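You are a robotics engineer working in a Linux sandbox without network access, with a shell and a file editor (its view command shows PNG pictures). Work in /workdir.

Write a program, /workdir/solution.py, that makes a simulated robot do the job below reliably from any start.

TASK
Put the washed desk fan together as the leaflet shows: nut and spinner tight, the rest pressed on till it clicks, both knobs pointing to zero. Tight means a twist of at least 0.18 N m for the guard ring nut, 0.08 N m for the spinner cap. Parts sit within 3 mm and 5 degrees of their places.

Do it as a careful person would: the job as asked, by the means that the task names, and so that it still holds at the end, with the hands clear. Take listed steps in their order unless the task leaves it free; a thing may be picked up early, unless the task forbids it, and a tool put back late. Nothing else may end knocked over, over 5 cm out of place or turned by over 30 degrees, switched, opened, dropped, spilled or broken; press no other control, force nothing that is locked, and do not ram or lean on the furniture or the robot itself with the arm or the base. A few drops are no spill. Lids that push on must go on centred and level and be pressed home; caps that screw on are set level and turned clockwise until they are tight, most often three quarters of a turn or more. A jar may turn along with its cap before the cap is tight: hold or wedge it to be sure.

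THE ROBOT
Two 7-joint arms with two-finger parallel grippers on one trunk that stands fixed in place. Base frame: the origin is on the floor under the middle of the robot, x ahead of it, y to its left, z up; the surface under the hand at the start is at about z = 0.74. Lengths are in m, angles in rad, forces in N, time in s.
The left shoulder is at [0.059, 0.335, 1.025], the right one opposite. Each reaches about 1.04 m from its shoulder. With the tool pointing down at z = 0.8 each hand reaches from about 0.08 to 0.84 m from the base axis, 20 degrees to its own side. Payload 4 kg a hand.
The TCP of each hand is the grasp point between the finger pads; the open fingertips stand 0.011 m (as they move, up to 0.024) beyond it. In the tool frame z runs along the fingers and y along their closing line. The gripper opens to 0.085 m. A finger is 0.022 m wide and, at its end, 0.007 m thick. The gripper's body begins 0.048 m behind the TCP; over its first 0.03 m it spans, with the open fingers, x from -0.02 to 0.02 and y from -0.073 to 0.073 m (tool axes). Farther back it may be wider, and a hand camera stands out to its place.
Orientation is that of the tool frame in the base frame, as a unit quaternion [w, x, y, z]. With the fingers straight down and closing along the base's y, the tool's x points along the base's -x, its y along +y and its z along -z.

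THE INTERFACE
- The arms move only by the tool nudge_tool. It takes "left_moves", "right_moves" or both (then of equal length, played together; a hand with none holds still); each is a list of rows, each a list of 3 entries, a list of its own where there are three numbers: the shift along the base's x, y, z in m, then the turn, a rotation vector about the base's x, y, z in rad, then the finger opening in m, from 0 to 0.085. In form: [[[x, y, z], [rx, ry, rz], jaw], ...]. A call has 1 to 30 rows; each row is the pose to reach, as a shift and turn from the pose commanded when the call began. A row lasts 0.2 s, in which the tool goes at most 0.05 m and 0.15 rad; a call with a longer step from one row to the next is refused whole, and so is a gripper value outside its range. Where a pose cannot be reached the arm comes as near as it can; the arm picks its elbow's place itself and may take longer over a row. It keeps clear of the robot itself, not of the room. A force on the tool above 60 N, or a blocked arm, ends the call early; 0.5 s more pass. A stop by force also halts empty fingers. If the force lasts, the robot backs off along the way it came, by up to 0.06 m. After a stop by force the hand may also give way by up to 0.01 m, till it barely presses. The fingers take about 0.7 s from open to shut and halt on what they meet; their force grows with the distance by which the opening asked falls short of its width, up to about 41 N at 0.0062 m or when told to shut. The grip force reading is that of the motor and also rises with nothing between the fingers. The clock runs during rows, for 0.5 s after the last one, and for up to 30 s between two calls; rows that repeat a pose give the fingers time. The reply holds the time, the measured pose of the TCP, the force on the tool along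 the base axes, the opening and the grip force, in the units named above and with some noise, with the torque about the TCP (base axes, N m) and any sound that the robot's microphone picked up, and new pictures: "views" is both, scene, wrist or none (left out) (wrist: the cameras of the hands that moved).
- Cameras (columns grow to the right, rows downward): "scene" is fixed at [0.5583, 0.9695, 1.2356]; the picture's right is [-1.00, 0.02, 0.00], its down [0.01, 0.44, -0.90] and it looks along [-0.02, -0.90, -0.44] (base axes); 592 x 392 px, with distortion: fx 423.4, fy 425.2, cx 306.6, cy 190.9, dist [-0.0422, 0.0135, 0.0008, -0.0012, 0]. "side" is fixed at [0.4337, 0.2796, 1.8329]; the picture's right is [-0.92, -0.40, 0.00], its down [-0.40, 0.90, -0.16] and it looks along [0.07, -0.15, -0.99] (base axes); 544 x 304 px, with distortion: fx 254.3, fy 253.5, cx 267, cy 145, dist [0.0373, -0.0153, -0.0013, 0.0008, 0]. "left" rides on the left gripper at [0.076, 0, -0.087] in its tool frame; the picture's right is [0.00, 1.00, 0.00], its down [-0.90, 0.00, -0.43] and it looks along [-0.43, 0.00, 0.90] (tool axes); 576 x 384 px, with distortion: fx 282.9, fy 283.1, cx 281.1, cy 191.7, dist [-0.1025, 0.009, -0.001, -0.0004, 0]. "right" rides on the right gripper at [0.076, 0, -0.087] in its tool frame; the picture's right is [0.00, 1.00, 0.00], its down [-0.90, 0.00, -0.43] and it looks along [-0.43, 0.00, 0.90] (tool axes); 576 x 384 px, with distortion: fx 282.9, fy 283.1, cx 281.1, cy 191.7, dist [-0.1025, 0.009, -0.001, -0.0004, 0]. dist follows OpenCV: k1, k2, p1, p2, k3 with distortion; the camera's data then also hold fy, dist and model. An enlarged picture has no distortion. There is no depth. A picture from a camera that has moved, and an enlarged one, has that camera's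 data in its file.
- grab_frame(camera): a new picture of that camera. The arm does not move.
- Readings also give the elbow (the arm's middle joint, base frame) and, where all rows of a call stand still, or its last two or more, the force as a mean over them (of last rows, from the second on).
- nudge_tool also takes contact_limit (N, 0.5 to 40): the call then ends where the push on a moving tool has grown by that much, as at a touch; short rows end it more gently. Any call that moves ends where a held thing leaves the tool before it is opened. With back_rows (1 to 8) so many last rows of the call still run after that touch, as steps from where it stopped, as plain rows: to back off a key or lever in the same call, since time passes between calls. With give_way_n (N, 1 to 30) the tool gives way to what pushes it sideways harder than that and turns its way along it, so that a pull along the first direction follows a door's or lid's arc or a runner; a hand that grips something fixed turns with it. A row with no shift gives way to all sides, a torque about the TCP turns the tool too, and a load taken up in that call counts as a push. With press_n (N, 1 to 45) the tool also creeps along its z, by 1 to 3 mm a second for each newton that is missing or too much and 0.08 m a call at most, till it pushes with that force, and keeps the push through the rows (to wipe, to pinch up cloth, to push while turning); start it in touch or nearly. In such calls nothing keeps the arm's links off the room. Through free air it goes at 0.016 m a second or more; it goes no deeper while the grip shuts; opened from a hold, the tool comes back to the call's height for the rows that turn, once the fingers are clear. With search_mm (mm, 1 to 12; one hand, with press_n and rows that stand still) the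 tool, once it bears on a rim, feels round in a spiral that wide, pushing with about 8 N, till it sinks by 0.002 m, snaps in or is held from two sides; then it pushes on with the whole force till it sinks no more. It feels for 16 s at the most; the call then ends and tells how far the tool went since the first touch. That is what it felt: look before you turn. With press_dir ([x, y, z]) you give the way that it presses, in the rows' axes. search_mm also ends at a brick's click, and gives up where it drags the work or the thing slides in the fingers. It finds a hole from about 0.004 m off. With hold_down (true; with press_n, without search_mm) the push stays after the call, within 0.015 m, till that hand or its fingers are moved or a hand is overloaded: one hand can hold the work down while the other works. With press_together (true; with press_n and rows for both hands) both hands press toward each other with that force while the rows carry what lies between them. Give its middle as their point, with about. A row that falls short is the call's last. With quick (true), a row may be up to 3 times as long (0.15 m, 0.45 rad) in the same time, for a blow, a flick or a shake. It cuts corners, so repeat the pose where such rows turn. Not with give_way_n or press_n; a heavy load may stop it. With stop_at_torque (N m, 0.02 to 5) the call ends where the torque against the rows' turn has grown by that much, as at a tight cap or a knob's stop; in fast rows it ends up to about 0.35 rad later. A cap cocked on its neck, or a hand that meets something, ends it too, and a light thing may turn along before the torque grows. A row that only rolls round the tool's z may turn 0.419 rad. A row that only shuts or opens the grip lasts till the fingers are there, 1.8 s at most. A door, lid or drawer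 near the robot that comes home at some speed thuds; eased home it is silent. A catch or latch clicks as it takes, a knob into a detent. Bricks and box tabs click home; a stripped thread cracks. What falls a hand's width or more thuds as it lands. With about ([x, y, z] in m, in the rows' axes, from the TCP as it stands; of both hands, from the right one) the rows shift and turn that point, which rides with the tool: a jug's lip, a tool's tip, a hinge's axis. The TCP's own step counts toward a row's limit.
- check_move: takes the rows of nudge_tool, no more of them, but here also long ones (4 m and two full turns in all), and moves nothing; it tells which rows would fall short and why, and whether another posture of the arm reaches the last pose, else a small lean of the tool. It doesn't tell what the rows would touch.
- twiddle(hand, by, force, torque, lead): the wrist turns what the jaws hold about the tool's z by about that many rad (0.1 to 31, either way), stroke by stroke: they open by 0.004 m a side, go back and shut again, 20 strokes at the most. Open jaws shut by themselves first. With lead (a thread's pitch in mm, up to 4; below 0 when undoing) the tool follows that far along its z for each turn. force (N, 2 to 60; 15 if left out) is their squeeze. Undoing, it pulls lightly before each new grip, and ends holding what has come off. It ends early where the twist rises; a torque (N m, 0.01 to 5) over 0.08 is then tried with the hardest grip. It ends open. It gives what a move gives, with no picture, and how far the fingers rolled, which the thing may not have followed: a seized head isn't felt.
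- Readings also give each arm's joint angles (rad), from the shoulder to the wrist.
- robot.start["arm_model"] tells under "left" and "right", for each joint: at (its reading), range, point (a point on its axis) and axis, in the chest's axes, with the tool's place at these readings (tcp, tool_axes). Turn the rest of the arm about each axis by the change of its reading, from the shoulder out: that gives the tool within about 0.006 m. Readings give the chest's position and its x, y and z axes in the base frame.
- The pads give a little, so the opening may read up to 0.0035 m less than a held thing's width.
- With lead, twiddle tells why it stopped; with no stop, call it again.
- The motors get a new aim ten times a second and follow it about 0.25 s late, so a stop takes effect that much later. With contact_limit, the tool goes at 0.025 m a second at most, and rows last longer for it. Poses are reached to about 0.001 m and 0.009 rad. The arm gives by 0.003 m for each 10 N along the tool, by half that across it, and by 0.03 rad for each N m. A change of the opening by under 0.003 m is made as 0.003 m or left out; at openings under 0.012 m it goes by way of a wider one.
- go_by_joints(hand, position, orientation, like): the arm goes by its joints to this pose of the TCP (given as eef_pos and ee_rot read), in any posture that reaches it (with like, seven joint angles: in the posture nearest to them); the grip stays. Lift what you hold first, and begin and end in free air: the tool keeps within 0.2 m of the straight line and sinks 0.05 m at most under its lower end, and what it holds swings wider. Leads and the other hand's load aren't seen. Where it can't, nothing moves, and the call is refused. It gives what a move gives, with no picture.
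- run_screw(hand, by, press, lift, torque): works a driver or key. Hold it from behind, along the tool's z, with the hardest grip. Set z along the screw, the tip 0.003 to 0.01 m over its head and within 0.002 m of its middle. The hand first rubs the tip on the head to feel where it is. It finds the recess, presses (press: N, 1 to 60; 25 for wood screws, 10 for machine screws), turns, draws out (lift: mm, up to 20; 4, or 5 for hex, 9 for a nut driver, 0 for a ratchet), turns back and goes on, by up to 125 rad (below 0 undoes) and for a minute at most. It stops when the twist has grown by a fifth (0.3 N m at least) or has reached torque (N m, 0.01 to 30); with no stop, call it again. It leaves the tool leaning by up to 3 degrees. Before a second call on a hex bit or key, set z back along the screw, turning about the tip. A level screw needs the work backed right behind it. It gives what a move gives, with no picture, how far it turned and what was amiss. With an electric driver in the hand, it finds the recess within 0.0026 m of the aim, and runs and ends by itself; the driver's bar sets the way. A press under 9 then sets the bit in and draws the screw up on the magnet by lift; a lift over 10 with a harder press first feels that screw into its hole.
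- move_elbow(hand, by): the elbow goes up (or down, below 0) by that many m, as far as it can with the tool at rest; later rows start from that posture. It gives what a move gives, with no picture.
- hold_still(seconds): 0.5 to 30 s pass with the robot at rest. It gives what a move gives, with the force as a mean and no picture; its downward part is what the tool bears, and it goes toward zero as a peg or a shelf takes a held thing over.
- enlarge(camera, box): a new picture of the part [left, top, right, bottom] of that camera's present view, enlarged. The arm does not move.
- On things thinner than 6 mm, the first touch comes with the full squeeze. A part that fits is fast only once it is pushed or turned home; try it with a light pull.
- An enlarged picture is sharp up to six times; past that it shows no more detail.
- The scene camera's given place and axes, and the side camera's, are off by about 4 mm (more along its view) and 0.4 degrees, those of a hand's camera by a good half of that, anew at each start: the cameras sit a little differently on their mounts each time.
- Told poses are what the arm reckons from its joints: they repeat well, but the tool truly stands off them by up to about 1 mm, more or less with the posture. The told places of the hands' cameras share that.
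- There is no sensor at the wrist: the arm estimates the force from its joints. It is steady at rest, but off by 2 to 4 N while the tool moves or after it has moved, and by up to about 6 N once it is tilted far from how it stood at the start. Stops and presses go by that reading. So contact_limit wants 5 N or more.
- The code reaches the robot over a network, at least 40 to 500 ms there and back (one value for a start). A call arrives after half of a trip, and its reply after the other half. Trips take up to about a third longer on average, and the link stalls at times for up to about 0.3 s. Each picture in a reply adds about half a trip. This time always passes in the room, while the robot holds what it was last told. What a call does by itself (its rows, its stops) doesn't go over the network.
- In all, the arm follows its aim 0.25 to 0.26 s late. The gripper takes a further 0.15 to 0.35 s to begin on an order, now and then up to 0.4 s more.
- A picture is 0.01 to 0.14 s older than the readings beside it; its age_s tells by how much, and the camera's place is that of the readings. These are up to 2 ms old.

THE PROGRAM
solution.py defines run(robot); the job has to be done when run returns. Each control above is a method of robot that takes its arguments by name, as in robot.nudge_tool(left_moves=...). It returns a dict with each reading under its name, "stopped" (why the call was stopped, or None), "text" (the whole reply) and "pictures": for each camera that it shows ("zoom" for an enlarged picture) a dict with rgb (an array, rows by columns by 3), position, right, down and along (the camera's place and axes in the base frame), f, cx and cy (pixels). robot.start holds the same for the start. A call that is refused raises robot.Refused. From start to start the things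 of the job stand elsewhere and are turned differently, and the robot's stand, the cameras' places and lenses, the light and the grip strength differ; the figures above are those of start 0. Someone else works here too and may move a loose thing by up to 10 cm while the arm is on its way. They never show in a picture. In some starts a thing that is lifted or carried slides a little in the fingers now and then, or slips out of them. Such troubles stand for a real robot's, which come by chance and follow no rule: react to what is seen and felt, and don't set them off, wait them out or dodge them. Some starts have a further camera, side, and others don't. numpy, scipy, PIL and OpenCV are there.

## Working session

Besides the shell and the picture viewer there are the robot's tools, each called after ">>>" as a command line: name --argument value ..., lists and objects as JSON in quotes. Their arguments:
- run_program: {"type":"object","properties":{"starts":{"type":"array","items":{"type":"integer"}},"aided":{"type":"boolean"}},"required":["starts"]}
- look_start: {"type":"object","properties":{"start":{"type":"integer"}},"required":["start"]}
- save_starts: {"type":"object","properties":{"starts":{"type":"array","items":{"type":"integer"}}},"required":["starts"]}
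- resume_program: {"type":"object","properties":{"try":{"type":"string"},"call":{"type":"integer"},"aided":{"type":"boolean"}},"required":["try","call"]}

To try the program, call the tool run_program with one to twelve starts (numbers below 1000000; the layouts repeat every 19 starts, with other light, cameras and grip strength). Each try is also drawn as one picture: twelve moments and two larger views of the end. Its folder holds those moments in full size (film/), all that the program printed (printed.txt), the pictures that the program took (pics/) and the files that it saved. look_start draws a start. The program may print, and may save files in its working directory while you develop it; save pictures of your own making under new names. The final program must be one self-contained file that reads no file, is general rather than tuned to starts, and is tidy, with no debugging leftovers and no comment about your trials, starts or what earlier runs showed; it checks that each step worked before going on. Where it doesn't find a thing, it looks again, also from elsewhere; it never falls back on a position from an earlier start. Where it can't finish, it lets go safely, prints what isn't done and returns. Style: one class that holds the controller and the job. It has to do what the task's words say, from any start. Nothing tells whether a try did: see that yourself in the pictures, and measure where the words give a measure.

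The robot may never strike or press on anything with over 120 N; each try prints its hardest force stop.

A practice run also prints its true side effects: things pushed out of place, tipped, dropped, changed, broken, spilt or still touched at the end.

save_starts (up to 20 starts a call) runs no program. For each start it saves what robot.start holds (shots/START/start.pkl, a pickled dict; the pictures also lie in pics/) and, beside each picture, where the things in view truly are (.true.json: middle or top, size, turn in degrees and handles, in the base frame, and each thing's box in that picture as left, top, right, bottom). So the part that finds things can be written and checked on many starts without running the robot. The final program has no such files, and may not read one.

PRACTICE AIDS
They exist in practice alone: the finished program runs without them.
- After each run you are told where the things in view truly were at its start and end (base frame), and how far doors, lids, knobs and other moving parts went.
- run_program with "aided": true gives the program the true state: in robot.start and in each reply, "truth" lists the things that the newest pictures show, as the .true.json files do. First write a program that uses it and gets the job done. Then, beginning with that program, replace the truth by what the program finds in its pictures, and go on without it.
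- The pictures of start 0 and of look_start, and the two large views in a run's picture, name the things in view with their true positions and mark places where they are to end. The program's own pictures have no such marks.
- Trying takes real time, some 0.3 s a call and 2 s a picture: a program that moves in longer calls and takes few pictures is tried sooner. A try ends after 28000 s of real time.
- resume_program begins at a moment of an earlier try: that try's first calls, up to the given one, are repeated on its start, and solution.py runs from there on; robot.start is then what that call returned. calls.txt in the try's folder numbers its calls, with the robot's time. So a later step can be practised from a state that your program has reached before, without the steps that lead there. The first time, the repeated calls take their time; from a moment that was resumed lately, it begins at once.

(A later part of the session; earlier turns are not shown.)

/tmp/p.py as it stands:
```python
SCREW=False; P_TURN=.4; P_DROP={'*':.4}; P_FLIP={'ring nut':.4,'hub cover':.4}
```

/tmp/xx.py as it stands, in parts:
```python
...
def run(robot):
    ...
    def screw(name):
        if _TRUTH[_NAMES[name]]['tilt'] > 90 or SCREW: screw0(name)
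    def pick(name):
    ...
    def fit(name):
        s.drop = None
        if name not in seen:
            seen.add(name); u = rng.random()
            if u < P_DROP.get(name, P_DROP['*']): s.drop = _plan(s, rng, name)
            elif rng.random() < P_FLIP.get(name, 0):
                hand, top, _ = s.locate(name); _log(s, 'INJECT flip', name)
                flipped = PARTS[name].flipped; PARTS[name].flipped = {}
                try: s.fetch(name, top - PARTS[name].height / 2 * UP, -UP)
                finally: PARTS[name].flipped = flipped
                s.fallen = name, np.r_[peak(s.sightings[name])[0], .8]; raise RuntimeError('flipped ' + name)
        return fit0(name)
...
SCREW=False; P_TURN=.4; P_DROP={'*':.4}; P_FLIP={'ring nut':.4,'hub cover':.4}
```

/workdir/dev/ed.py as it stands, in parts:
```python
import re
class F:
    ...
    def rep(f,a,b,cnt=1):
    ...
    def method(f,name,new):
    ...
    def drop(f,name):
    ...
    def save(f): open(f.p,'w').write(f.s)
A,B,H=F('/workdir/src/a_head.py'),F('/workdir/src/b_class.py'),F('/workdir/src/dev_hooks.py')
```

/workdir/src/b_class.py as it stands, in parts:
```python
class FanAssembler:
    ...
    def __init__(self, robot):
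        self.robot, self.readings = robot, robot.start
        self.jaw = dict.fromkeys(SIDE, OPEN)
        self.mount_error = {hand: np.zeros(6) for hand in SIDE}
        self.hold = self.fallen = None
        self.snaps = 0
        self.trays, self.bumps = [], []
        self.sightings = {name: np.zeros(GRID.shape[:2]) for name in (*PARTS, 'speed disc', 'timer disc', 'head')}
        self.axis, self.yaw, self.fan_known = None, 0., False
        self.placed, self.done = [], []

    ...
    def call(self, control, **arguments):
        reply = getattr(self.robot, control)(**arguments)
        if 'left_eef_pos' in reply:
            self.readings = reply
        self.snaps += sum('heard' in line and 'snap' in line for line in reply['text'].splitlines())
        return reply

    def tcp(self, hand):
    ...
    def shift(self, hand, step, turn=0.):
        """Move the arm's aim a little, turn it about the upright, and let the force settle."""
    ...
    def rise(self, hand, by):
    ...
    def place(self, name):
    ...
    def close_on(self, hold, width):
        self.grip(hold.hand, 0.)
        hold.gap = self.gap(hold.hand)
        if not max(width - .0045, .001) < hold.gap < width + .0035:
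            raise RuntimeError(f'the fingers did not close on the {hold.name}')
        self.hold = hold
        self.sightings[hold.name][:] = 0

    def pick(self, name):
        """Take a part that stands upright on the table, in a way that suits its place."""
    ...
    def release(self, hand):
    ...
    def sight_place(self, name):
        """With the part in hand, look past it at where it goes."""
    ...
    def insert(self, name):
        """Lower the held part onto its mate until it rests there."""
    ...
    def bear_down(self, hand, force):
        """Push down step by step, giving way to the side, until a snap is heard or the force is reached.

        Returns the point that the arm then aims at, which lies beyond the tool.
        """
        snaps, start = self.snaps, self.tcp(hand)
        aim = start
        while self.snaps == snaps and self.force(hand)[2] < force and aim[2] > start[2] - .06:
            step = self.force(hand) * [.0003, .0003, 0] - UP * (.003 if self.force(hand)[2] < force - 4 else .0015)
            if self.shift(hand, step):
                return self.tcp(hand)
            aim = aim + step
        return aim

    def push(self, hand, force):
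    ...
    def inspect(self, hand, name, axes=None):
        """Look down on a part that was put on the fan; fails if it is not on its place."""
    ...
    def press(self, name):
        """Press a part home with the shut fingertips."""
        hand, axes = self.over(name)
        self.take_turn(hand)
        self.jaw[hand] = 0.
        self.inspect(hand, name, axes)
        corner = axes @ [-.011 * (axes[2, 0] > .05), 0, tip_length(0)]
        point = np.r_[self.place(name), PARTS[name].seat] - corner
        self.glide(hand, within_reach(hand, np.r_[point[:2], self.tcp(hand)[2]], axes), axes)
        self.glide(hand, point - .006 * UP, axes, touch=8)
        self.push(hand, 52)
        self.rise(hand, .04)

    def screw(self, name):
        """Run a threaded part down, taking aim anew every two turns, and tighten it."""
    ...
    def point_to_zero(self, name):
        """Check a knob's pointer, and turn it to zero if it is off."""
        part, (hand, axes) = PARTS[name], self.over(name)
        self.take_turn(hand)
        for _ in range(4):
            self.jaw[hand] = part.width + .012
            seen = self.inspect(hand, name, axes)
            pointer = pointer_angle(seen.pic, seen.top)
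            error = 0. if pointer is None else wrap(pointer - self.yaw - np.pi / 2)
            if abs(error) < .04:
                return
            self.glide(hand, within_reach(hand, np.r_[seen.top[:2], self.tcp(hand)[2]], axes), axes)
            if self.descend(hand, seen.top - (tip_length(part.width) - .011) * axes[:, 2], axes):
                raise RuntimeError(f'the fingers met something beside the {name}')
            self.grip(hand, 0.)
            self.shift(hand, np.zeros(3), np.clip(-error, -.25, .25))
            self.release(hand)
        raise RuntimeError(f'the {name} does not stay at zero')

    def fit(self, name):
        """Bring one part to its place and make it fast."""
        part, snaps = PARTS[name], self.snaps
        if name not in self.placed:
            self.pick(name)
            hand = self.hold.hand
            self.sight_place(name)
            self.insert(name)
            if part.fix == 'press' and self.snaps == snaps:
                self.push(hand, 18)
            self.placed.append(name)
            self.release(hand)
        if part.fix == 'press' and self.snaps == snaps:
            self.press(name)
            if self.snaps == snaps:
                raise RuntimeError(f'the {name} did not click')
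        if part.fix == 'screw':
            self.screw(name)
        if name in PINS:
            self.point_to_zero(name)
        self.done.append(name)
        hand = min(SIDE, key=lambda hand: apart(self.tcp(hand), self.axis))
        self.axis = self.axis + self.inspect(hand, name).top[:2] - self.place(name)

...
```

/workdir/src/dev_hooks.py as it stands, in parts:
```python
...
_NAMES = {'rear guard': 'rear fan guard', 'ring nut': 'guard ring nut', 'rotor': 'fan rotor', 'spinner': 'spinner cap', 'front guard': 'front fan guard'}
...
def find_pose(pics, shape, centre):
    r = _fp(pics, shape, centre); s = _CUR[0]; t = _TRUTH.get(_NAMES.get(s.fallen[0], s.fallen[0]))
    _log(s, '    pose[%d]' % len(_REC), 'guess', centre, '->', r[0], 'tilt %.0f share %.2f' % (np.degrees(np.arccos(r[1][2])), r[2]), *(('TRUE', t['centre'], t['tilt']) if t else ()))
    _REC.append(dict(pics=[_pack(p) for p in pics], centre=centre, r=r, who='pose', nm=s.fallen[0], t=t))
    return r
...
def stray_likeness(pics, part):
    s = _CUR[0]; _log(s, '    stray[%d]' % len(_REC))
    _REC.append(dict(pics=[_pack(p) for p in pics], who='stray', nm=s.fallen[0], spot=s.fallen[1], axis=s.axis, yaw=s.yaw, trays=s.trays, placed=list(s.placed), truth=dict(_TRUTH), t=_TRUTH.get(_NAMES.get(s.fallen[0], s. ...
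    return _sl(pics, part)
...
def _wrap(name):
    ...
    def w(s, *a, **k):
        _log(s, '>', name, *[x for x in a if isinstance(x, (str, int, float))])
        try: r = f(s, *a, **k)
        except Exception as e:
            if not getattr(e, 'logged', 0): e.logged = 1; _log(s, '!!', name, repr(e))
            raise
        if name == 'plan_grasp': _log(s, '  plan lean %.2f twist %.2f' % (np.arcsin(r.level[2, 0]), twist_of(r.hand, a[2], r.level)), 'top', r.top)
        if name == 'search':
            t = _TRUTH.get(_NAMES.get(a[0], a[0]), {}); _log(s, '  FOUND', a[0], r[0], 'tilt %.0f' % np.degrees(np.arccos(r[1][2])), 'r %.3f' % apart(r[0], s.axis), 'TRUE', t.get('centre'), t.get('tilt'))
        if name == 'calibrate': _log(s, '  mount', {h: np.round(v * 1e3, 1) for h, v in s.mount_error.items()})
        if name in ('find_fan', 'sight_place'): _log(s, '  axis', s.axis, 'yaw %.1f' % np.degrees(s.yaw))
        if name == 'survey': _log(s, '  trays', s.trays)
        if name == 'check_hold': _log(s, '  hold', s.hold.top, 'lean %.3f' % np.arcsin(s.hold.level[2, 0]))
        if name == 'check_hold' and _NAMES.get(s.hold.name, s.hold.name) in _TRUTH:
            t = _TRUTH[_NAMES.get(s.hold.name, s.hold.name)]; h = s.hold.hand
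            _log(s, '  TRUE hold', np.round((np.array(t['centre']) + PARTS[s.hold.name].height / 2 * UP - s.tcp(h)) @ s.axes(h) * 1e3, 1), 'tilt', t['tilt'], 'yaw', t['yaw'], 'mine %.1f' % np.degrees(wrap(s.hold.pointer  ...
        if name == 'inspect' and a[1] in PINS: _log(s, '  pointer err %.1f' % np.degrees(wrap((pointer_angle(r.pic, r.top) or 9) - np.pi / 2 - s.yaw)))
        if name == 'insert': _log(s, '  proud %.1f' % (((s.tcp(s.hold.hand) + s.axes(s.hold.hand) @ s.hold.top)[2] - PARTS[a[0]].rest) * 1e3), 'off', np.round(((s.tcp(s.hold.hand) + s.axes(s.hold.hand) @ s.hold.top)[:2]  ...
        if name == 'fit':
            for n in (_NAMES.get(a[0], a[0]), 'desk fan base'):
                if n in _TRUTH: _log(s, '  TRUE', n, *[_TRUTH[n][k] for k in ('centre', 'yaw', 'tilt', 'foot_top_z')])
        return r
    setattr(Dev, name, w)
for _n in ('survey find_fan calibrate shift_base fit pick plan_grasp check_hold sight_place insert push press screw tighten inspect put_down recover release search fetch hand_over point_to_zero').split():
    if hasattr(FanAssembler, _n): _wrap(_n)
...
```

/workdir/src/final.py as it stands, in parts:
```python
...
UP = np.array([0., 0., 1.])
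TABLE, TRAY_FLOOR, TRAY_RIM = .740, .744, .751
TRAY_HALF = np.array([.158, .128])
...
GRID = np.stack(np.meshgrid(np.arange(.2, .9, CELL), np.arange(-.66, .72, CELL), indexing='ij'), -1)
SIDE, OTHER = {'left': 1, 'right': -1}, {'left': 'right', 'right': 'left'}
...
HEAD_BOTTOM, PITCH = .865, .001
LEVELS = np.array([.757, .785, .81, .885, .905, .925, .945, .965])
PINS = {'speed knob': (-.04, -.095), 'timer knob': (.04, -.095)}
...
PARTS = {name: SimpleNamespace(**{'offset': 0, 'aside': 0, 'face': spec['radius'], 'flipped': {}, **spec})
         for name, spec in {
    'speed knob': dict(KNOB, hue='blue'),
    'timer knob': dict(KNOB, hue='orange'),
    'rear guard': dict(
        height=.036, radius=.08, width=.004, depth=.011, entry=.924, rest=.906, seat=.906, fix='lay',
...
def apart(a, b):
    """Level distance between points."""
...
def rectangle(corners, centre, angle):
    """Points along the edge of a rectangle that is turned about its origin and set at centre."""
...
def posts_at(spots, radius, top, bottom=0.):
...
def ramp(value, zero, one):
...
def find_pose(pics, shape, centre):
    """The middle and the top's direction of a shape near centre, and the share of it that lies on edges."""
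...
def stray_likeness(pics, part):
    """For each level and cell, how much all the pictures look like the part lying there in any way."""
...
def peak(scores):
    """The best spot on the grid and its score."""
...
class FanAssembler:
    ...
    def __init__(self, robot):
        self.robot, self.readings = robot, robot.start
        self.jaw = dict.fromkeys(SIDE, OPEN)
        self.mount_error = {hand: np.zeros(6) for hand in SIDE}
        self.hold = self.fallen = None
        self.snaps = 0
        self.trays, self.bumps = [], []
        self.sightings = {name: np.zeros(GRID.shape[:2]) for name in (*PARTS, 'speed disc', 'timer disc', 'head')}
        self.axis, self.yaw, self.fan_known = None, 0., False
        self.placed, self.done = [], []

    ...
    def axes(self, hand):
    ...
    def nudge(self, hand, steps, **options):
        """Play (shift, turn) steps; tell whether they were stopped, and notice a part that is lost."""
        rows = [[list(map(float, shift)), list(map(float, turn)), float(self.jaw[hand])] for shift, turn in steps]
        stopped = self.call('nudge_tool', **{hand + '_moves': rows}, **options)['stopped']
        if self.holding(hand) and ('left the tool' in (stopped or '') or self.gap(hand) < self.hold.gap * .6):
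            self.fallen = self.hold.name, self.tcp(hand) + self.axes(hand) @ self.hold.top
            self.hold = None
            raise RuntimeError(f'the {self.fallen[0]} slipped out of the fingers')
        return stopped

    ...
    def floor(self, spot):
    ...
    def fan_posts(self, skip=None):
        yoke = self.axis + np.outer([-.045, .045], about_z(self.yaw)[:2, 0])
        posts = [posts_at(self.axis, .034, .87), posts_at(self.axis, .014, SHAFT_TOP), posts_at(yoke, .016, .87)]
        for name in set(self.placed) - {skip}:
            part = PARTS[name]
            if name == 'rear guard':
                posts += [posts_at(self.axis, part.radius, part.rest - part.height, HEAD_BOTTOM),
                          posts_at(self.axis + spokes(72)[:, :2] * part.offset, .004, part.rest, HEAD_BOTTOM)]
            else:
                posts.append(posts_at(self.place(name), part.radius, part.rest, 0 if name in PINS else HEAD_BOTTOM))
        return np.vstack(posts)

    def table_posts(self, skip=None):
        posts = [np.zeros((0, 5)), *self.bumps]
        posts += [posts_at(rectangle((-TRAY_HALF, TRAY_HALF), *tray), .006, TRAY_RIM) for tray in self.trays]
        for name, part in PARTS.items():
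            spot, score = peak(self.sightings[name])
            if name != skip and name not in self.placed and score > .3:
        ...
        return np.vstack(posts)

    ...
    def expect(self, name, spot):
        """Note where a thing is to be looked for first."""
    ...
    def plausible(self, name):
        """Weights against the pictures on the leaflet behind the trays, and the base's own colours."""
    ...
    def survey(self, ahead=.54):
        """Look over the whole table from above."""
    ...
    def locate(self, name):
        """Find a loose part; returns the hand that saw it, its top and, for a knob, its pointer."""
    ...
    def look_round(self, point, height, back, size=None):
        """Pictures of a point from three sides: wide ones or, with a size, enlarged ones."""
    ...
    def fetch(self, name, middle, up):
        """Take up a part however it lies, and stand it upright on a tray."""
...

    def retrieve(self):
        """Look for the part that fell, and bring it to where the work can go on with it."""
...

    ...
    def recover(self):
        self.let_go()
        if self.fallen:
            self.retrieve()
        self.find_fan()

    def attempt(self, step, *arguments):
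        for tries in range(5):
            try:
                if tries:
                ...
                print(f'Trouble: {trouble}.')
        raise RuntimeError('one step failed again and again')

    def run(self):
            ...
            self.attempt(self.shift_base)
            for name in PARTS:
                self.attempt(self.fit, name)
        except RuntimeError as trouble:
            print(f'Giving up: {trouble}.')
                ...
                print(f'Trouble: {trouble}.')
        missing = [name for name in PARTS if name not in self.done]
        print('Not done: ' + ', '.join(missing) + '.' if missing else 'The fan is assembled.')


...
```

>>> run_program --starts '[3,6]' --aided true

```text
start 3: the program ran to its end; ended at 852 s after 491 calls; force stops 0; side effects: none; picture: runs/021_start3/film.png
truly, at the start (base frame, m): desk fan base middle [0.673, 0.01, 0.835], turned 103.0 degrees; rear fan guard middle [0.687, 0.293, 0.762], turned 179.0 degrees; fan rotor middle [0.545, -0.24, 0.758], turned -170.0 degrees; speed knob middle [0.491, 0.247, 0.752], turned 87.0 degrees; timer knob middle [0.687, 0.158, 0.752], turned 155.0 degrees; guard ring nut middle [0.577, 0.187, 0.751], turned -91.0 degrees; spinner cap middle [0.527, -0.387, 0.752], turned 139.0 degrees; front fan guard middle [0.671, -0.342, 0.771], turned -100.0 degrees; hub cover middle [0.507, 0.193, 0.753], turned -91.0 degrees; fan drying tray middle [0.616, -0.301, 0.745], turned -100.0 degrees; fan drying tray middle [0.623, 0.261, 0.745], turned -91.0 degrees
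truly, at the end (base frame, m): desk fan base middle [0.578, 0.012, 0.835], turned 97.0 degrees; rear fan guard middle [0.687, 0.293, 0.762], turned 179.0 degrees; fan rotor middle [0.545, -0.24, 0.758], turned -170.0 degrees; speed knob middle [0.647, -0.019, 0.779], turned 98.0 degrees; timer knob middle [0.637, 0.06, 0.779], turned 106.0 degrees; guard ring nut middle [0.577, 0.187, 0.751], turned -91.0 degrees; spinner cap middle [0.527, -0.387, 0.752], turned 139.0 degrees; front fan guard middle [0.671, -0.342, 0.771], turned -100.0 degrees; hub cover middle [0.507, 0.194, 0.753], turned -91.0 degrees; green toddler t-shirt middle [0.65, 0.569, 0.762], its own corners (two of the hem, then the upper outer ends) [[0.695, 0.513, 0.756], [0.664, 0.516, 0.741], [0.678, 0.573, 0.741], [0.546, 0.516, 0.741]], the middle of its top edge [0.634, 0.604, 0.744], 23% lying open; fan drying tray middle [0.616, -0.301, 0.745], turned -100.0 degrees; fan drying tray middle [0.624, 0.261, 0.745], turned -91.0 degrees
Trouble: the speed knob slipped out of the fingers.
Trouble: the timer knob slipped out of the fingers.
Trouble: the timer knob does not stay at zero.
Trouble: the timer knob did not click.
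Trouble: the timer knob did not click.
Trouble: the timer knob did not click.
Giving up: one step failed again and again.
Not done: timer knob, rear guard, ring nut, rotor, spinner, front guard, hub cover.

start 6: the program ran to its end; ended at 1120 s after 522 calls; force stops 0; side effects: none; picture: runs/021_start6/film.png
truly, at the start (base frame, m): desk fan base middle [0.586, 0.151, 0.835], turned 100.0 degrees; rear fan guard middle [0.59, 0.452, 0.762], turned -179.0 degrees; fan rotor middle [0.434, -0.098, 0.758], turned -158.0 degrees; speed knob middle [0.406, 0.523, 0.752], turned -163.0 degrees; timer knob middle [0.567, 0.309, 0.752], turned 169.0 degrees; guard ring nut middle [0.483, 0.343, 0.751], turned -89.0 degrees; spinner cap middle [0.647, -0.033, 0.752], turned -89.0 degrees; front fan guard middle [0.577, -0.172, 0.771], turned -88.0 degrees; hub cover middle [0.396, 0.34, 0.753], turned -100.0 degrees; fan drying tray middle [0.527, 0.419, 0.745], turned -89.0 degrees; fan drying tray middle [0.515, -0.143, 0.745], turned -88.0 degrees; desk fan leaflet middle [0.864, 0.235, 0.873], turned -79.0 degrees; green toddler t-shirt middle [0.55, 0.719, 0.762], its own corners (two of the hem, then the upper outer ends) [[0.596, 0.663, 0.756], [0.564, 0.666, 0.741], [0.579, 0.723, 0.741], [0.446, 0.666, 0.741]], the middle of its top edge [0.534, 0.754, 0.744], 23% lying open
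truly, at the end (base frame, m): desk fan base middle [0.588, 0.147, 0.835], turned 105.0 degrees; rear fan guard middle [0.559, 0.139, 0.888], turned 150.0 degrees; fan rotor middle [0.56, 0.139, 0.906], turned -144.0 degrees; speed knob middle [0.661, 0.124, 0.779], turned 105.0 degrees; timer knob middle [0.64, 0.202, 0.779], turned 98.0 degrees; guard ring nut middle [0.559, 0.139, 0.88], turned 4.0 degrees; spinner cap middle [0.559, 0.139, 0.931], turned -89.0 degrees; front fan guard middle [0.559, 0.139, 0.928], turned -60.0 degrees; hub cover middle [0.559, 0.139, 0.957], turned -128.0 degrees; fan drying tray middle [0.527, 0.419, 0.745], turned -89.0 degrees; green toddler t-shirt middle [0.55, 0.719, 0.762], its own corners (two of the hem, then the upper outer ends) [[0.596, 0.663, 0.756], [0.564, 0.666, 0.741], [0.579, 0.723, 0.741], [0.446, 0.666, 0.741]], the middle of its top edge [0.534, 0.754, 0.744], 23% lying open
Trouble: flipped ring nut.
The fan is assembled.
```

```bash
cd /workdir && grep -v '      \. ' runs/021_start3/log.txt | cut -c1-200 | sed -n '35,150p'
```

```text
 186.7 #105 > fit speed knob
 186.7 #105 > pick speed knob
 195.8 #111     fit[21] locate speed knob [0.4912 0.2464 0.7571] d [-0.8  0.4 -3.9] share 1.00
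 195.8 #111 > plan_grasp
 195.8 #111   plan lean 0.00 twist -0.65 top [0.     0.     0.0111]
 201.9 #114     fit[22] pick speed knob [0.4906 0.2469 0.7585] d [-0.6  0.5 -2.5] share 1.00
 212.9 #121 > check_hold
 212.9 #122     fit[23] check_hold speed knob [0.49   0.2478 0.808 ] d [-0.4  0.2 -1. ] share 0.99
 212.9 #122   hold [-0.0017  0.      0.013 ] lean -0.001
 212.9 #122   TRUE hold [-0.9 -0.  13.4] tilt 0 yaw 86.0 mine 86.6
 212.9 #122 > sight_place speed knob
 217.8 #124   *** heard: thud
 217.8 #124 DROPPED ('speed knob', 0.1506386116729138, False, 0.8114109975309043) at [0.5587 0.1034 0.9642]
 219.1 #125 !! sight_place RuntimeError('the speed knob slipped out of the fingers')
 219.1 #125 > recover
 222.1 #127 > search speed knob
 243.0 #137     stray[24]
 260.2 #146     pose[25] guess [0.44  0.08  0.752] -> [0.4406 0.0791 0.7492] tilt 179 share 0.88 TRUE [0.441, 0.079, 0.748] 180
 260.2 #146   FOUND speed knob [0.4406 0.0791 0.7492] tilt 179 r 0.136 TRUE [0.441, 0.079, 0.748] 180
 260.2 #146 > fetch speed knob
 260.2 #146 > plan_grasp
 260.2 #146   plan lean 0.00 twist -0.57 top [0.     0.     0.0111]
 291.4 #157 > hand_over
 324.5 #171 > put_down
 335.8 #174 > release right
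 338.4 #176 > find_fan
 347.7 #182     fit[26] see_dials disc [ 0.6538 -0.0154  0.772 ] d [-0.2  0.6  2. ] share 1.00
 347.7 #183     fit[27] see_dials disc [0.6355 0.0621 0.7716] d [-0.5  0.2  1.6] share 1.00
 347.7 #183   axis [0.5522 0.0015] yaw 103.3
 347.7 #183 > fit speed knob
 347.7 #183 > pick speed knob
 355.4 #189     fit[28] locate speed knob [ 0.4993 -0.3401  0.7568] d [-0.7  1.9 -4.2] share 1.00
 355.4 #189 > plan_grasp
 355.4 #189   plan lean 0.00 twist -0.08 top [0.     0.     0.0111]
 360.6 #192     fit[29] pick speed knob [ 0.4997 -0.34    0.758 ] d [ 0.4  0.2 -3. ] share 1.00
 371.4 #199 > check_hold
 371.4 #200     fit[30] check_hold speed knob [ 0.4988 -0.3404  0.8093] d [-0.1 -0.2 -1.8] share 0.96
 371.4 #200   hold [-0.0008  0.      0.0108] lean 0.002
 371.4 #200   TRUE hold [-0.8 -0.2 11.4] tilt 0 yaw 90.0 mine 90.5
 371.4 #200 > sight_place speed knob
 376.2 #203     fit[31] sight_place disc [ 0.6539 -0.0154  0.7717] d [0.  0.2 1.7] share 1.00
 376.2 #203   axis [0.5522 0.0017] yaw 103.3
 376.2 #203 > insert speed knob
 381.0 #206 > check_hold
 381.0 #207     fit[32] check_hold speed knob [ 0.6533 -0.0153  0.8064] d [-0.3 -0.1 -1.1] share 0.97
 381.0 #207   hold [-0.0008  0.      0.0108] lean 0.002
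 381.0 #207   TRUE hold [-0.4 -0.1 10.8] tilt 0 yaw 103.0 mine 103.3
 386.2 #211   proud 1.9 off [0.2 0.3]
 386.2 #211 > push right 18
 397.5 #219 > release right
 400.3 #221 > press speed knob
 400.3 #221 > inspect right speed knob
 403.9 #224     fit[33] inspect setknob [ 0.6541 -0.0153  0.789 ] d [0.3 0.1 2. ] share 1.00
 403.9 #224   pointer err 0.2
 412.5 #226 > push right 52
 422.4 #233   *** heard: snap
 425.2 #235 > point_to_zero speed knob
 425.2 #235 > inspect right speed knob
 428.4 #238     fit[34] inspect setknob [ 0.6542 -0.0154  0.7888] d [0.3 0.  1.8] share 1.00
 428.4 #238   pointer err 0.7
 428.4 #238 > inspect right speed knob
 429.9 #240     fit[35] inspect setknob [ 0.654  -0.0153  0.7888] d [0.1 0.1 1.8] share 1.00
 429.9 #240   pointer err 0.6
 429.9 #240   TRUE speed knob [0.654, -0.015, 0.779] 104.0 0 [0.77, 0.787]
 429.9 #240   TRUE desk fan base [0.583, 0.009, 0.835] 103.0 0 [0.74, 0.93]
 429.9 #240 > fit timer knob
 429.9 #240 > pick timer knob
 439.8 #246     fit[36] locate speed knob [0.687  0.1575 0.7555] d [-1.  -0.5 -5.5] share 1.00
 439.8 #246 > plan_grasp
 439.8 #246   plan lean 0.00 twist 1.42 top [0.     0.     0.0111]
 446.8 #249     fit[37] pick speed knob [0.6872 0.1567 0.7581] d [ 0.2 -0.8 -2.9] share 0.99
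 457.6 #256 > check_hold
 457.6 #257     fit[38] check_hold speed knob [0.6871 0.1561 0.81  ] d [-0.2 -0.8 -0.7] share 0.91
 457.6 #257   hold [-0.0004  0.      0.0112] lean -0.002
 457.6 #257   TRUE hold [-0.   0.5 11.4] tilt 0 yaw 155.0 mine 155.0
 457.6 #257 > sight_place timer knob
 462.1 #260     fit[39] sight_place disc [0.6357 0.0623 0.7727] d [ 0.3 -0.2  2.7] share 1.00
 462.1 #260   axis [0.5523 0.0015] yaw 103.3
 462.1 #260 > insert timer knob
 466.5 #262 DROPPED ('timer knob', 0.0, False, 0.8125696874236193) at [0.6356 0.0623 0.812 ]
 467.8 #263 !! insert RuntimeError('the timer knob slipped out of the fingers')
 467.8 #263 > recover
 470.9 #265 > search timer knob
 484.8 #272     stray[40]
 501.4 #281     pose[41] guess [0.634 0.062 0.78 ] -> [0.6356 0.0628 0.7807] tilt 1 share 0.82 TRUE [0.636, 0.063, 0.78] 0
 501.4 #281   FOUND timer knob [0.6356 0.0628 0.7807] tilt 1 r 0.103 TRUE [0.636, 0.063, 0.78] 0
 501.4 #281 > fetch timer knob
 501.4 #281 > plan_grasp
 501.4 #281   plan lean 0.00 twist 0.02 top [0.     0.     0.0111]
 520.7 #288 > put_down
 528.5 #291 > release left
 531.1 #293 > find_fan
 544.7 #301     fit[42] see_dials setknob [ 0.6538 -0.0148  0.7892] d [ 1.7 -0.7  2.2] share 1.00
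 544.7 #302     fit[43] see_dials disc [0.6351 0.0624 0.772 ] d [-0.8 -1.7  2. ] share 1.00
 544.7 #302   axis [0.5521 0.0015] yaw 103.5
 544.7 #302 > fit timer knob
 544.7 #302 > pick timer knob
 553.7 #308     fit[44] locate speed knob [0.5397 0.2797 0.7554] d [-0.3 -0.3 -5.6] share 1.00
 553.7 #308 > plan_grasp
 553.7 #308   plan lean 0.00 twist 0.42 top [0.     0.     0.0111]
 559.3 #311     fit[45] pick speed knob [0.5395 0.2794 0.7582] d [-0.3 -0.2 -2.8] share 1.00
 570.3 #318 > check_hold
 570.3 #319     fit[46] check_hold speed knob [0.5392 0.2792 0.8103] d [-0.7 -0.2 -1. ] share 0.97
 570.3 #319   hold [0.0002 0.     0.0114] lean -0.006
 570.3 #319   TRUE hold [ 0.5 -0.6 12.2] tilt 0 yaw 121.0 mine 120.9
 570.3 #319 INJECT pointer -0.14752894685155526
 570.3 #319 > sight_place timer knob
 574.6 #322     fit[47] sight_place disc [0.6353 0.0629 0.7727] d [0.2 0.2 2.7] share 1.00
 574.6 #322   axis [0.5522 0.0018] yaw 103.5
 574.6 #322 > insert timer knob
 579.3 #325 > check_hold
 579.3 #326     fit[48] check_hold speed knob [0.6349 0.0628 0.808 ] d [-0.5 -0.3 -0.3] share 0.91
 579.3 #326   hold [0.0002 0.     0.0114] lean -0.006
 579.3 #326   TRUE hold [ 0.7  0.1 11.2] tilt 0 yaw 112.0 mine 103.4
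 584.7 #330   proud 1.5 off [-0.5 -0.2]
 584.7 #330 > push left 18
```

```bash
cd /workdir && awk '$1>584 && $1<720' runs/021_start3/log.txt | cut -c1-170 | sed 's/ q \[.*\]//' | sed -n '1,75p'; grep -v '      \. ' runs/021_start6/log.txt | grep -E 'INJECT|pointer|FOUND|pose|TRUE [a-z]* [a-z]* |> (fit|screw|tight|hand_over|point)' | cut -c1-170 | grep -v 'TRUE hold' | head -60
```

```text
 584.7 #330       . left [0.6346 0.0626 0.7999] F [0.6, -0.9, -1.0] Tz 0.07 gap 0.0278 {'contact_limit': 7}  STOP stopped in row 2 (left hand
 584.7 #330   proud 1.5 off [-0.5 -0.2]
 584.7 #330 > push left 18
 586.1 #331       . left [0.635  0.0625 0.7998] F [-0.3, -0.4, 2.7] Tz 0.07 gap 0.0278   
 587.5 #332       . left [0.635  0.0625 0.7998] F [-2.7, 0.6, 7.4] Tz 0.07 gap 0.0278   
 588.9 #333       . left [0.6349 0.0625 0.7998] F [-2.2, 1.1, 10.7] Tz 0.06 gap 0.0278   
 590.3 #334       . left [0.635  0.0625 0.7997] F [-3.9, 2.0, 15.1] Tz 0.07 gap 0.0278   
 591.7 #335       . left [0.6348 0.0626 0.7997] F [-1.2, 1.1, 14.9] Tz 0.08 gap 0.0278   
 593.1 #336       . left [0.6348 0.0626 0.7997] F [-2.3, 1.5, 17.8] Tz 0.09 gap 0.0278   
 594.5 #337       . left [0.6348 0.0626 0.7997] F [-1.2, 0.6, 18.6] Tz 0.09 gap 0.0278   
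 595.9 #338       . left [0.6349 0.0626 0.7999] F [0.4, -0.8, -0.8] Tz 0.08 gap 0.0278   
 595.9 #338 > release left
 597.5 #339       . left [0.6349 0.0626 0.7998] F [0.6, -0.8, -1.5] Tz 0.08 gap 0.04   
 598.9 #340       . left [0.635  0.0626 0.8399] F [-1.8, -0.9, -1.5] Tz 0.07 gap 0.04   
 598.9 #340 > press timer knob
 598.9 #340 > inspect left timer knob
 600.9 #341       . left [0.6344 0.0627 0.9599] F [-0.1, -1.2, -1.3] Tz 0.02 gap 0.0   
 602.3 #342       . left [0.5754 0.0633 0.96  ] F [-0.2, 0.3, -1.6] Tz 0.08 gap 0.0   
 602.3 #343     fit[49] inspect setknob [0.6354 0.0626 0.7899] d [ 0.2 -0.3  2.9] share 1.00
 602.3 #343   pointer err 8.8
 603.9 #344       . left [0.6344 0.0624 0.9601] F [-0.3, -0.8, -0.7] Tz 0.0 gap 0.0   
 611.0 #345       . left [0.6358 0.0627 0.8125] F [-1.4, 0.0, -0.1] Tz 0.11 gap 0.0 {'contact_limit': 8}  STOP stopped in row 6 (left hand): 
 611.0 #345 > push left 52
 612.4 #346       . left [0.6359 0.0627 0.8124] F [-2.6, 0.5, 4.1] Tz 0.11 gap 0.0   
 613.8 #347       . left [0.6358 0.0627 0.8123] F [-2.0, 0.8, 7.5] Tz 0.12 gap 0.0   
 615.2 #348       . left [0.6358 0.0627 0.8123] F [-3.5, 1.5, 11.8] Tz 0.13 gap 0.0   
 616.6 #349       . left [0.6357 0.0627 0.8122] F [-3.8, 1.5, 15.5] Tz 0.12 gap 0.0   
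 618.0 #350       . left [0.6355 0.0628 0.8122] F [-3.7, 1.8, 19.1] Tz 0.15 gap 0.0   
 619.4 #351       . left [0.6354 0.0628 0.8121] F [-3.9, 1.6, 22.9] Tz 0.16 gap 0.0   
 620.8 #352       . left [0.635  0.0629 0.8121] F [-3.0, 1.7, 26.2] Tz 0.15 gap 0.0   
 622.2 #353   *** heard: snap
 622.2 #353       . left [0.6349 0.0632 0.811 ] F [-2.8, 1.0, 28.5] Tz 0.2 gap 0.0   
 623.6 #354       . left [0.6351 0.0633 0.8112] F [-1.9, -0.4, 1.8] Tz 0.12 gap 0.0   
 625.0 #355       . left [0.6344 0.0634 0.8506] F [-1.3, 0.3, -0.7] Tz -0.05 gap 0.0   
 625.0 #355 > point_to_zero timer knob
 625.0 #355 > inspect left timer knob
 626.8 #356       . left [0.6352 0.0632 0.961 ] F [0.6, -0.4, -1.2] Tz 0.14 gap 0.04   
 628.2 #357       . left [0.5744 0.0631 0.9589] F [-0.5, 0.7, -0.6] Tz 0.09 gap 0.04   
 628.2 #358     fit[50] inspect setknob [0.6353 0.0628 0.7899] d [ 0.1 -0.1  2.9] share 1.00
 628.2 #358   pointer err 8.5
 629.8 #359       . left [0.6349 0.0621 0.9585] F [-0.7, -1.7, -1.0] Tz -0.01 gap 0.04   
 636.9 #360       . left [0.6351 0.0633 0.8063] F [-0.8, -0.7, -0.9] Tz 0.19 gap 0.04 {'contact_limit': 10}  
 638.1 #361       . left [0.635  0.0628 0.8037] F [-0.5, -0.3, -0.1] Tz 0.2 gap 0.04 {'contact_limit': 10}  
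 639.3 #362       . left [0.6357 0.0631 0.7997] F [-0.4, -0.7, -0.2] Tz 0.17 gap 0.04 {'contact_limit': 10}  
 640.7 #363       . left [0.6358 0.0629 0.7999] F [-0.5, -0.9, 0.3] Tz 0.15 gap 0.0281   
 642.1 #364       . left [0.6358 0.0622 0.7996] F [1.4, -2.2, -0.5] Tz 0.34 gap 0.0278   
 642.1 #364 > release left
 643.3 #365       . left [0.635  0.063  0.8002] F [0.3, -0.1, -1.2] Tz -0.1 gap 0.04   
 644.7 #366       . left [0.6353 0.0626 0.8398] F [-1.0, -1.1, -1.8] Tz 0.1 gap 0.04   
 644.7 #366 > inspect left timer knob
 646.6 #367       . left [0.6355 0.0627 0.9601] F [0.2, -0.9, -0.8] Tz 0.07 gap 0.04   
 648.0 #368       . left [0.5741 0.0628 0.9599] F [-1.3, -1.3, 0.3] Tz 0.2 gap 0.04   
 648.0 #369     fit[51] inspect setknob [0.6361 0.062  0.7904] d [ 0.9 -0.9  3.4] share 1.00
 648.0 #369   pointer err 5.7
 649.6 #370       . left [0.6359 0.0624 0.9599] F [-0.8, -0.5, -2.0] Tz 0.16 gap 0.04   
 656.7 #371       . left [0.636  0.0616 0.8059] F [-1.0, -0.5, -1.6] Tz 0.23 gap 0.04 {'contact_limit': 10}  
 657.9 #372       . left [0.636  0.0616 0.8033] F [-0.4, -0.1, -1.5] Tz 0.17 gap 0.04 {'contact_limit': 10}  
 659.2 #373       . left [0.6359 0.0623 0.8   ] F [0.2, 0.1, -1.5] Tz 0.09 gap 0.04 {'contact_limit': 10}  
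 660.4 #374       . left [0.6361 0.0624 0.8003] F [-0.6, 0.1, -2.2] Tz 0.04 gap 0.0281   
 661.8 #375       . left [0.6371 0.0613 0.8   ] F [1.2, -2.9, -1.8] Tz 0.49 gap 0.0281   
 661.8 #375 > release left
 663.0 #376       . left [0.6363 0.0625 0.8001] F [-0.3, -0.8, -1.9] Tz 0.09 gap 0.0396   
 664.4 #377       . left [0.6361 0.0622 0.8406] F [-1.3, 0.1, -1.1] Tz 0.07 gap 0.0396   
 664.4 #377 > inspect left timer knob
 666.0 #378       . left [0.6364 0.0625 0.9597] F [-0.4, -1.2, -0.5] Tz 0.09 gap 0.0396   
 667.4 #379       . left [0.5742 0.0626 0.9598] F [-0.3, -0.6, -0.3] Tz 0.05 gap 0.0396   
 667.4 #380     fit[52] inspect setknob [0.6368 0.0614 0.7902] d [ 1.6 -1.5  3.2] share 1.00
 667.4 #380   pointer err 3.7
 669.0 #381       . left [0.6365 0.0615 0.9594] F [-1.2, -1.1, -1.8] Tz 0.13 gap 0.0396   
 676.2 #382       . left [0.6371 0.061  0.8066] F [-0.8, -0.1, -1.9] Tz 0.07 gap 0.0396 {'contact_limit': 10}  
 677.4 #383       . left [0.6364 0.0616 0.8028] F [-1.4, -0.3, -2.4] Tz 0.06 gap 0.0396 {'contact_limit': 10}  
 678.5 #384       . left [0.6373 0.0609 0.8002] F [-1.3, 0.0, -2.3] Tz 0.12 gap 0.0396 {'contact_limit': 10}  
 680.0 #385       . left [0.6373 0.0613 0.8005] F [-1.2, 1.0, -1.6] Tz 0.11 gap 0.0278   
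 681.4 #386       . left [0.637  0.0604 0.8004] F [1.4, -1.7, -1.8] Tz 0.41 gap 0.0278   
 681.4 #386 > release left
 161.4 #82 > fit speed knob
 218.4 #115 > point_to_zero speed knob
 222.4 #118   pointer err 0.3
 224.4 #120   pointer err 0.3
 224.4 #120   TRUE speed knob [0.656, 0.123, 0.779] 100.0 0 [0.77, 0.787]
 224.4 #120   TRUE desk fan base [0.586, 0.151, 0.835] 100.0 0 [0.74, 0.93]
 224.4 #120 > fit timer knob
 250.3 #135 INJECT pointer 0.11029062636422585
 285.3 #157   pointer err -6.3
 305.9 #166 > point_to_zero timer knob
 309.4 #169   pointer err -6.5
 331.5 #180   pointer err -4.0
 354.9 #191   pointer err -0.8
 356.9 #193   pointer err -0.8
 356.9 #193   TRUE timer knob [0.642, 0.204, 0.779] 99.0 0 [0.77, 0.787]
 356.9 #193   TRUE desk fan base [0.591, 0.148, 0.835] 106.0 0 [0.74, 0.93]
 356.9 #193 > fit rear guard
 405.7 #223   TRUE rear fan guard [0.561, 0.141, 0.888] 151.0 0 [0.87, 0.906]
 405.7 #223   TRUE desk fan base [0.591, 0.148, 0.835] 106.0 0 [0.74, 0.93]
 410.3 #227 INJECT flip ring nut
 426.1 #234 > hand_over
 521.0 #271     pose[43] guess [ 0.42  -0.22   0.752] -> [ 0.4201 -0.2201  0.7498] tilt 180 share 0.72 TRUE [0.42, -0.22, 0.751] 180
 521.0 #271   FOUND ring nut [ 0.4201 -0.2201  0.7498] tilt 0 r 0.388 TRUE [0.42, -0.22, 0.751] 180
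 542.5 #279 > fit ring nut
 594.1 #308 > screw ring nut
 833.7 #343 > tighten right
 858.9 #359   TRUE guard ring nut [0.56, 0.139, 0.88] 4.0 180 [0.873, 0.887]
 858.9 #359   TRUE desk fan base [0.589, 0.147, 0.835] 105.0 0 [0.74, 0.93]
 858.9 #359 > fit rotor
 904.1 #388   TRUE fan rotor [0.56, 0.139, 0.906] -144.0 0 [0.892, 0.92]
 904.1 #388   TRUE desk fan base [0.589, 0.147, 0.835] 105.0 0 [0.74, 0.93]
 904.1 #388 > fit spinner
 948.0 #418   TRUE spinner cap [0.559, 0.139, 0.931] -89.0 0 [0.923, 0.939]
 948.0 #418   TRUE desk fan base [0.588, 0.147, 0.835] 105.0 0 [0.74, 0.93]
 948.0 #418 > fit front guard
1040.8 #472   TRUE front fan guard [0.559, 0.139, 0.928] -60.0 0 [0.9, 0.955]
1040.8 #472   TRUE desk fan base [0.588, 0.147, 0.835] 105.0 0 [0.74, 0.93]
1040.8 #472 > fit hub cover
1114.8 #520   TRUE hub cover [0.559, 0.139, 0.957] -128.0 0 [0.948, 0.966]
1114.8 #520   TRUE desk fan base [0.588, 0.147, 0.835] 105.0 0 [0.74, 0.93]
```

```bash
cd /workdir && cat > /tmp/e.py <<'EOF'
import sys; sys.path.insert(0,'dev')
from ed import *
B.rep("""        self.snaps = 0
""","""        self.clicked = False
""")
B.rep("""        self.snaps += sum('heard' in line and 'snap' in line for line in reply['text'].splitlines())
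""","""        self.clicked |= any('heard' in line and 'snap' in line for line in reply['text'].splitlines())
""")
B.rep("""        self.hold = hold
        self.sightings[hold.name][:] = 0
""","""        self.hold, self.clicked = hold, False
        self.sightings[hold.name][:] = 0
""")
B.rep("""        snaps, start = self.snaps, self.tcp(hand)
        aim = start
        while self.snaps == snaps and self.force""","""        aim = start = self.tcp(hand)
        while not self.clicked and self.force""")
B.rep("until a snap is heard or","until it clicks or")
B.drop('push')
B.rep("""        self.push(hand, 52)
        self.rise(hand, .04)
""","""        aim = self.bear_down(hand, 52)
        self.shift(hand, self.tcp(hand) - aim)
        self.rise(hand, .04)
        if not self.clicked:
            raise RuntimeError(f'the {name} did not click')
""")
B.rep('''"""Check a knob's pointer, and turn it to zero if it is off."""''','''"""Check the pointer of a knob that is still loose on its pin, and turn it to zero if it is off."""''')
B.method('fit','''
    def fit(self, name):
        """Bring one part to its place and make it fast."""
        if name not in self.placed:
            self.pick(name)
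            self.sight_place(name)
            self.insert(name)
            self.placed.append(name)
            self.release(self.hold.hand)
        if name in PINS and not self.clicked:
            self.point_to_zero(name)
        if PARTS[name].fix == 'press' and not self.clicked:
            self.press(name)
        if PARTS[name].fix == 'screw':
            self.screw(name)
        self.done.append(name)
        hand = min(SIDE, key=lambda hand: apart(self.tcp(hand), self.axis))
        self.axis = self.axis + self.inspect(hand, name).top[:2] - self.place(name)
''')
EOF
python3 /tmp/e.py; grep -n "def inspect" -B3 -A10 src/b_class.py; grep -h "fit\[" runs/017*/log.txt runs/015*/log.txt runs/021*/log.txt | grep inspect | sed 's/.*inspect //' | awk '{n=$1; if ($2 !~ /\[/) n=n"_"$2; s=$NF; c[n]++; if(!(n in m)||s<m[n]) m[n]=s} END{for(k in c) print k,c[k],m[k]}'
```

```text
699-            aim = aim + step
700-        return aim
701-
702:    def inspect(self, hand, name, axes=None):
703-        """Look down on a part that was put on the fan; fails if it is not on its place."""
704-        top = np.r_[self.place(name), self.height_of(name)]
705-        self.hover(hand, top, self.axes(hand) if axes is None else axes, max(top[2] + .05 + PARTS[name].radius, .96))
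706-        seen = self.measure(hand, SET_KNOB if name in PINS else PARTS[name].outline, top)
707-        if not seen or apart(seen.top, top) > .006:
708-            raise RuntimeError(f'the {name} does not show on its place')
709-        return seen
710-
711-    def over(self, name):
712-        """The hand and attitude, as upright as may be, with which to work on a placed part."""
rotor 14 0.81
ring_nut 56 0.70
rear_guard 15 0.54
hub_cover 18 0.97
spinner 36 1.00
front_guard 25 0.90
setknob 68 0.83
```

```bash
cd /workdir && cat > /tmp/e.py <<'EOF'
import sys; sys.path.insert(0,'dev')
from ed import *
B.rep("""        if not seen or apart(seen.top, top) > .006:
            raise RuntimeError(f'the {name} does not show on its place')
""","""        if not seen or apart(seen.top, top) > .006:
            if not self.clicked:
                self.placed.remove(name)
                self.strays[name] = top
            raise RuntimeError(f'the {name} does not show on its place')
""")
B.rep("""        self.done.append(name)
        hand = min(SIDE, key=lambda hand: apart(self.tcp(hand), self.axis))
        self.axis = self.axis + self.inspect(hand, name).top[:2] - self.place(name)
""","""        hand = min(SIDE, key=lambda hand: apart(self.tcp(hand), self.axis))
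        self.axis = self.axis + self.inspect(hand, name).top[:2] - self.place(name)
        self.done.append(name)

    def missing(self):
        return [name for name in PARTS if name not in self.done]

    def assemble(self):
        for name in self.missing():
            self.fit(name)
""")
B.rep("""        self.hold = self.fallen = None
        self.clicked = False
        self.trays, self.bumps = [], []
""","""        self.hold, self.clicked = None, False
        self.trays, self.bumps, self.strays = [], [], {}
""")
B.rep("""            self.fallen = self.hold.name, self.tcp(hand) + self.axes(hand) @ self.hold.top
            self.hold = None
            raise RuntimeError(f'the {self.fallen[0]} slipped out of the fingers')
""","""            lost, self.hold = self.hold, None
            self.strays[lost.name] = self.tcp(hand) + self.axes(hand) @ lost.top
            raise RuntimeError(f'the {lost.name} slipped out of the fingers')
""")
B.rep("""        part = PARTS[name]
        hand, top, pointer = self.locate(name)
""","""        part = PARTS[name]
        self.strays[name] = np.r_[peak(self.sightings[name])[0], TABLE]
        hand, top, pointer = self.locate(name)
        del self.strays[name]
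""")
B.method('table_posts','''
    def part_posts(self, skip=None):
        posts = [np.zeros((0, 5))]
        for name, part in PARTS.items():
            spot, score = peak(self.sightings[name])
            if name != skip and name not in self.placed and score > .3:
                posts.append(posts_at(spot, part.radius + .003, TRAY_FLOOR + part.height))
        return np.vstack(posts)

    def table_posts(self, skip=None):
        rims = [posts_at(rectangle((-TRAY_HALF, TRAY_HALF), *tray), .006, TRAY_RIM) for tray in self.trays]
        return np.vstack([self.part_posts(skip), *rims, *self.bumps])
''')
B.method('search','''
    def search(self, name):
        """Look for a stray part; returns its middle and the way its top faces, or None."""
        part, spot = PARTS[name], self.strays[name]
        weights = (1 - .3 * ramp(apart(GRID, spot), .05, .3)) * self.plausible(None)
        weights = weights * ((LEVELS < HEAD_BOTTOM)[:, None, None] | (apart(GRID, self.axis) < .09))
        for post in self.part_posts(name):
            weights[:, apart(GRID, post) < post[2] + .005] *= .5
        for ahead in (None, .54, .44):
            pics = self.survey(ahead) if ahead else self.look_round(spot, 1.1, .11)
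            scores = stray_likeness(pics, part) * weights
            for _ in range(3):
                level, row, column = np.unravel_index(scores.argmax(), scores.shape)
                if scores.max() < .1:
                    break
                guess = np.r_[GRID[row, column], LEVELS[level] - .005]
                close_ups = self.look_round(guess, guess[2] + .08 + part.radius, .1, 2 * part.radius + .045)
                middle, up, share = find_pose(close_ups, part.shape, guess)
                if share > .42:
                    return middle, -up if name == 'ring nut' and up[2] < 0 else up
                tried = (abs(LEVELS - guess[2]) < .035)[:, None, None] & (apart(GRID, guess) < .015)
                scores[tried] = weights[tried] = 0
        return None
''')
B.method('retrieve','''
    def retrieve(self, name):
        """Look for a stray part, and bring it to where the work can go on with it."""
        part, pose = PARTS[name], self.search(name)
        in_basket = not pose or (apart(pose[0], self.axis) < .08 and HEAD_BOTTOM < pose[0][2] < .912)
        if name == 'spinner' and 'rotor' in self.done and in_basket:
            return self.take_off('rotor')
        if not pose:
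            raise RuntimeError(f'the {name} is nowhere to be seen')
        middle, up = pose
        top, level = middle[2] + part.height / 2, up[2] > .997
        if level and name not in PINS and apart(middle, self.axis) < .003 and top < part.rest + .003:
            self.placed.append(name)
        elif level and top < self.floor(middle) + part.height + .003 and apart(middle, self.axis) > .16:
            self.expect(name, middle)
        else:
            return self.fetch(name, middle, up)
        del self.strays[name]

    def take_off(self, name):
        """Lift a part that lies loosely on the fan off it again."""
        self.placed.remove(name)
        self.done.remove(name)
        self.strays[name] = np.r_[self.axis, PARTS[name].seat - PARTS[name].height / 2]
        self.fetch(name, self.strays[name], UP)
''')
B.rep("""        self.sightings[hold.name][:] = 0
""","""        self.sightings[hold.name][:] = 0
        self.strays.pop(hold.name, None)
""")
B.rep("""        if self.fallen:
            self.retrieve()
""","""        while self.strays:
            self.retrieve(list(self.strays)[-1])
""")
B.rep("range(5):\n            try:","range(10):\n            try:")
B.rep("""            for name in PARTS:
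                self.attempt(self.fit, name)
""","""            self.attempt(self.assemble)
""")
B.rep("""        missing = [name for name in PARTS if name not in self.done]
        print('Not done: ' + ', '.join(missing) + '.' if missing else""","""        print('Not done: ' + ', '.join(self.missing()) + '.' if self.missing() else""")
B.rep("'one step failed again and again'","'too much went wrong'")
H.s=H.s.replace("s.fallen[0]","s.sought").replace("s.fallen[1]","s.strays[s.sought]").replace("""        try: r = f(s, *a, **k)
""","""        if name == 'search': s.sought = a[0]
        try: r = f(s, *a, **k)
""").replace("if name == 'search':\n            t","if name == 'search' and r:\n            t").replace("hand_over point_to_zero","hand_over point_to_zero take_off"); H.save()
X=F('/workdir/dev/x_drops.py'); X.rep("s.fallen = name, np.r_[peak(s.sightings[name])[0], .8]","s.strays[name] = np.r_[peak(s.sightings[name])[0], .8]")
X.rep("if _TRUTH[_NAMES[name]]['tilt'] > 90 or SCREW: screw0(name)","if name in SCREW: screw0(name)")
EOF
python3 /tmp/e.py; grep -n "fallen" src/b_class.py src/dev_hooks.py
cat > dev/xb.sh <<'EOF'
#!/bin/bash
cd /workdir; echo "$1" > /tmp/p.py; cat dev/inject.py dev/x_drops.py /tmp/p.py > /tmp/xx.py; ./build.sh x /tmp/xx.py
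EOF
chmod +x dev/xb.sh; dev/xb.sh "SCREW=(); P_TURN=.3; P_DROP={'*':.5, 'spinner':.8}; P_FLIP={'hub cover':.4}"; python3 -m pyflakes src/final.py 2>/dev/null | head; grep -h "TRUE fan rotor\|TRUE spinner\|TRUE front" runs/018*/log.txt | head
```

```text
src/b_class.py:550:    # Fetching a part that has fallen
1557 solution.py
 594.3 #362   TRUE fan rotor [0.554, 0.002, 0.907] -141.0 0 [0.893, 0.921]
 772.9 #479   TRUE front fan guard [0.553, 0.002, 0.928] -72.0 0 [0.9, 0.955]
 541.7 #342   TRUE fan rotor [0.634, 0.082, 0.907] -147.0 0 [0.893, 0.921]
 630.8 #339   TRUE fan rotor [0.557, 0.146, 0.906] -144.0 0 [0.892, 0.92]
 573.3 #345   TRUE fan rotor [0.544, -0.07, 0.906] -132.0 0 [0.892, 0.92]
 722.6 #443   TRUE front fan guard [0.543, -0.07, 0.928] -63.0 0 [0.9, 0.955]
```

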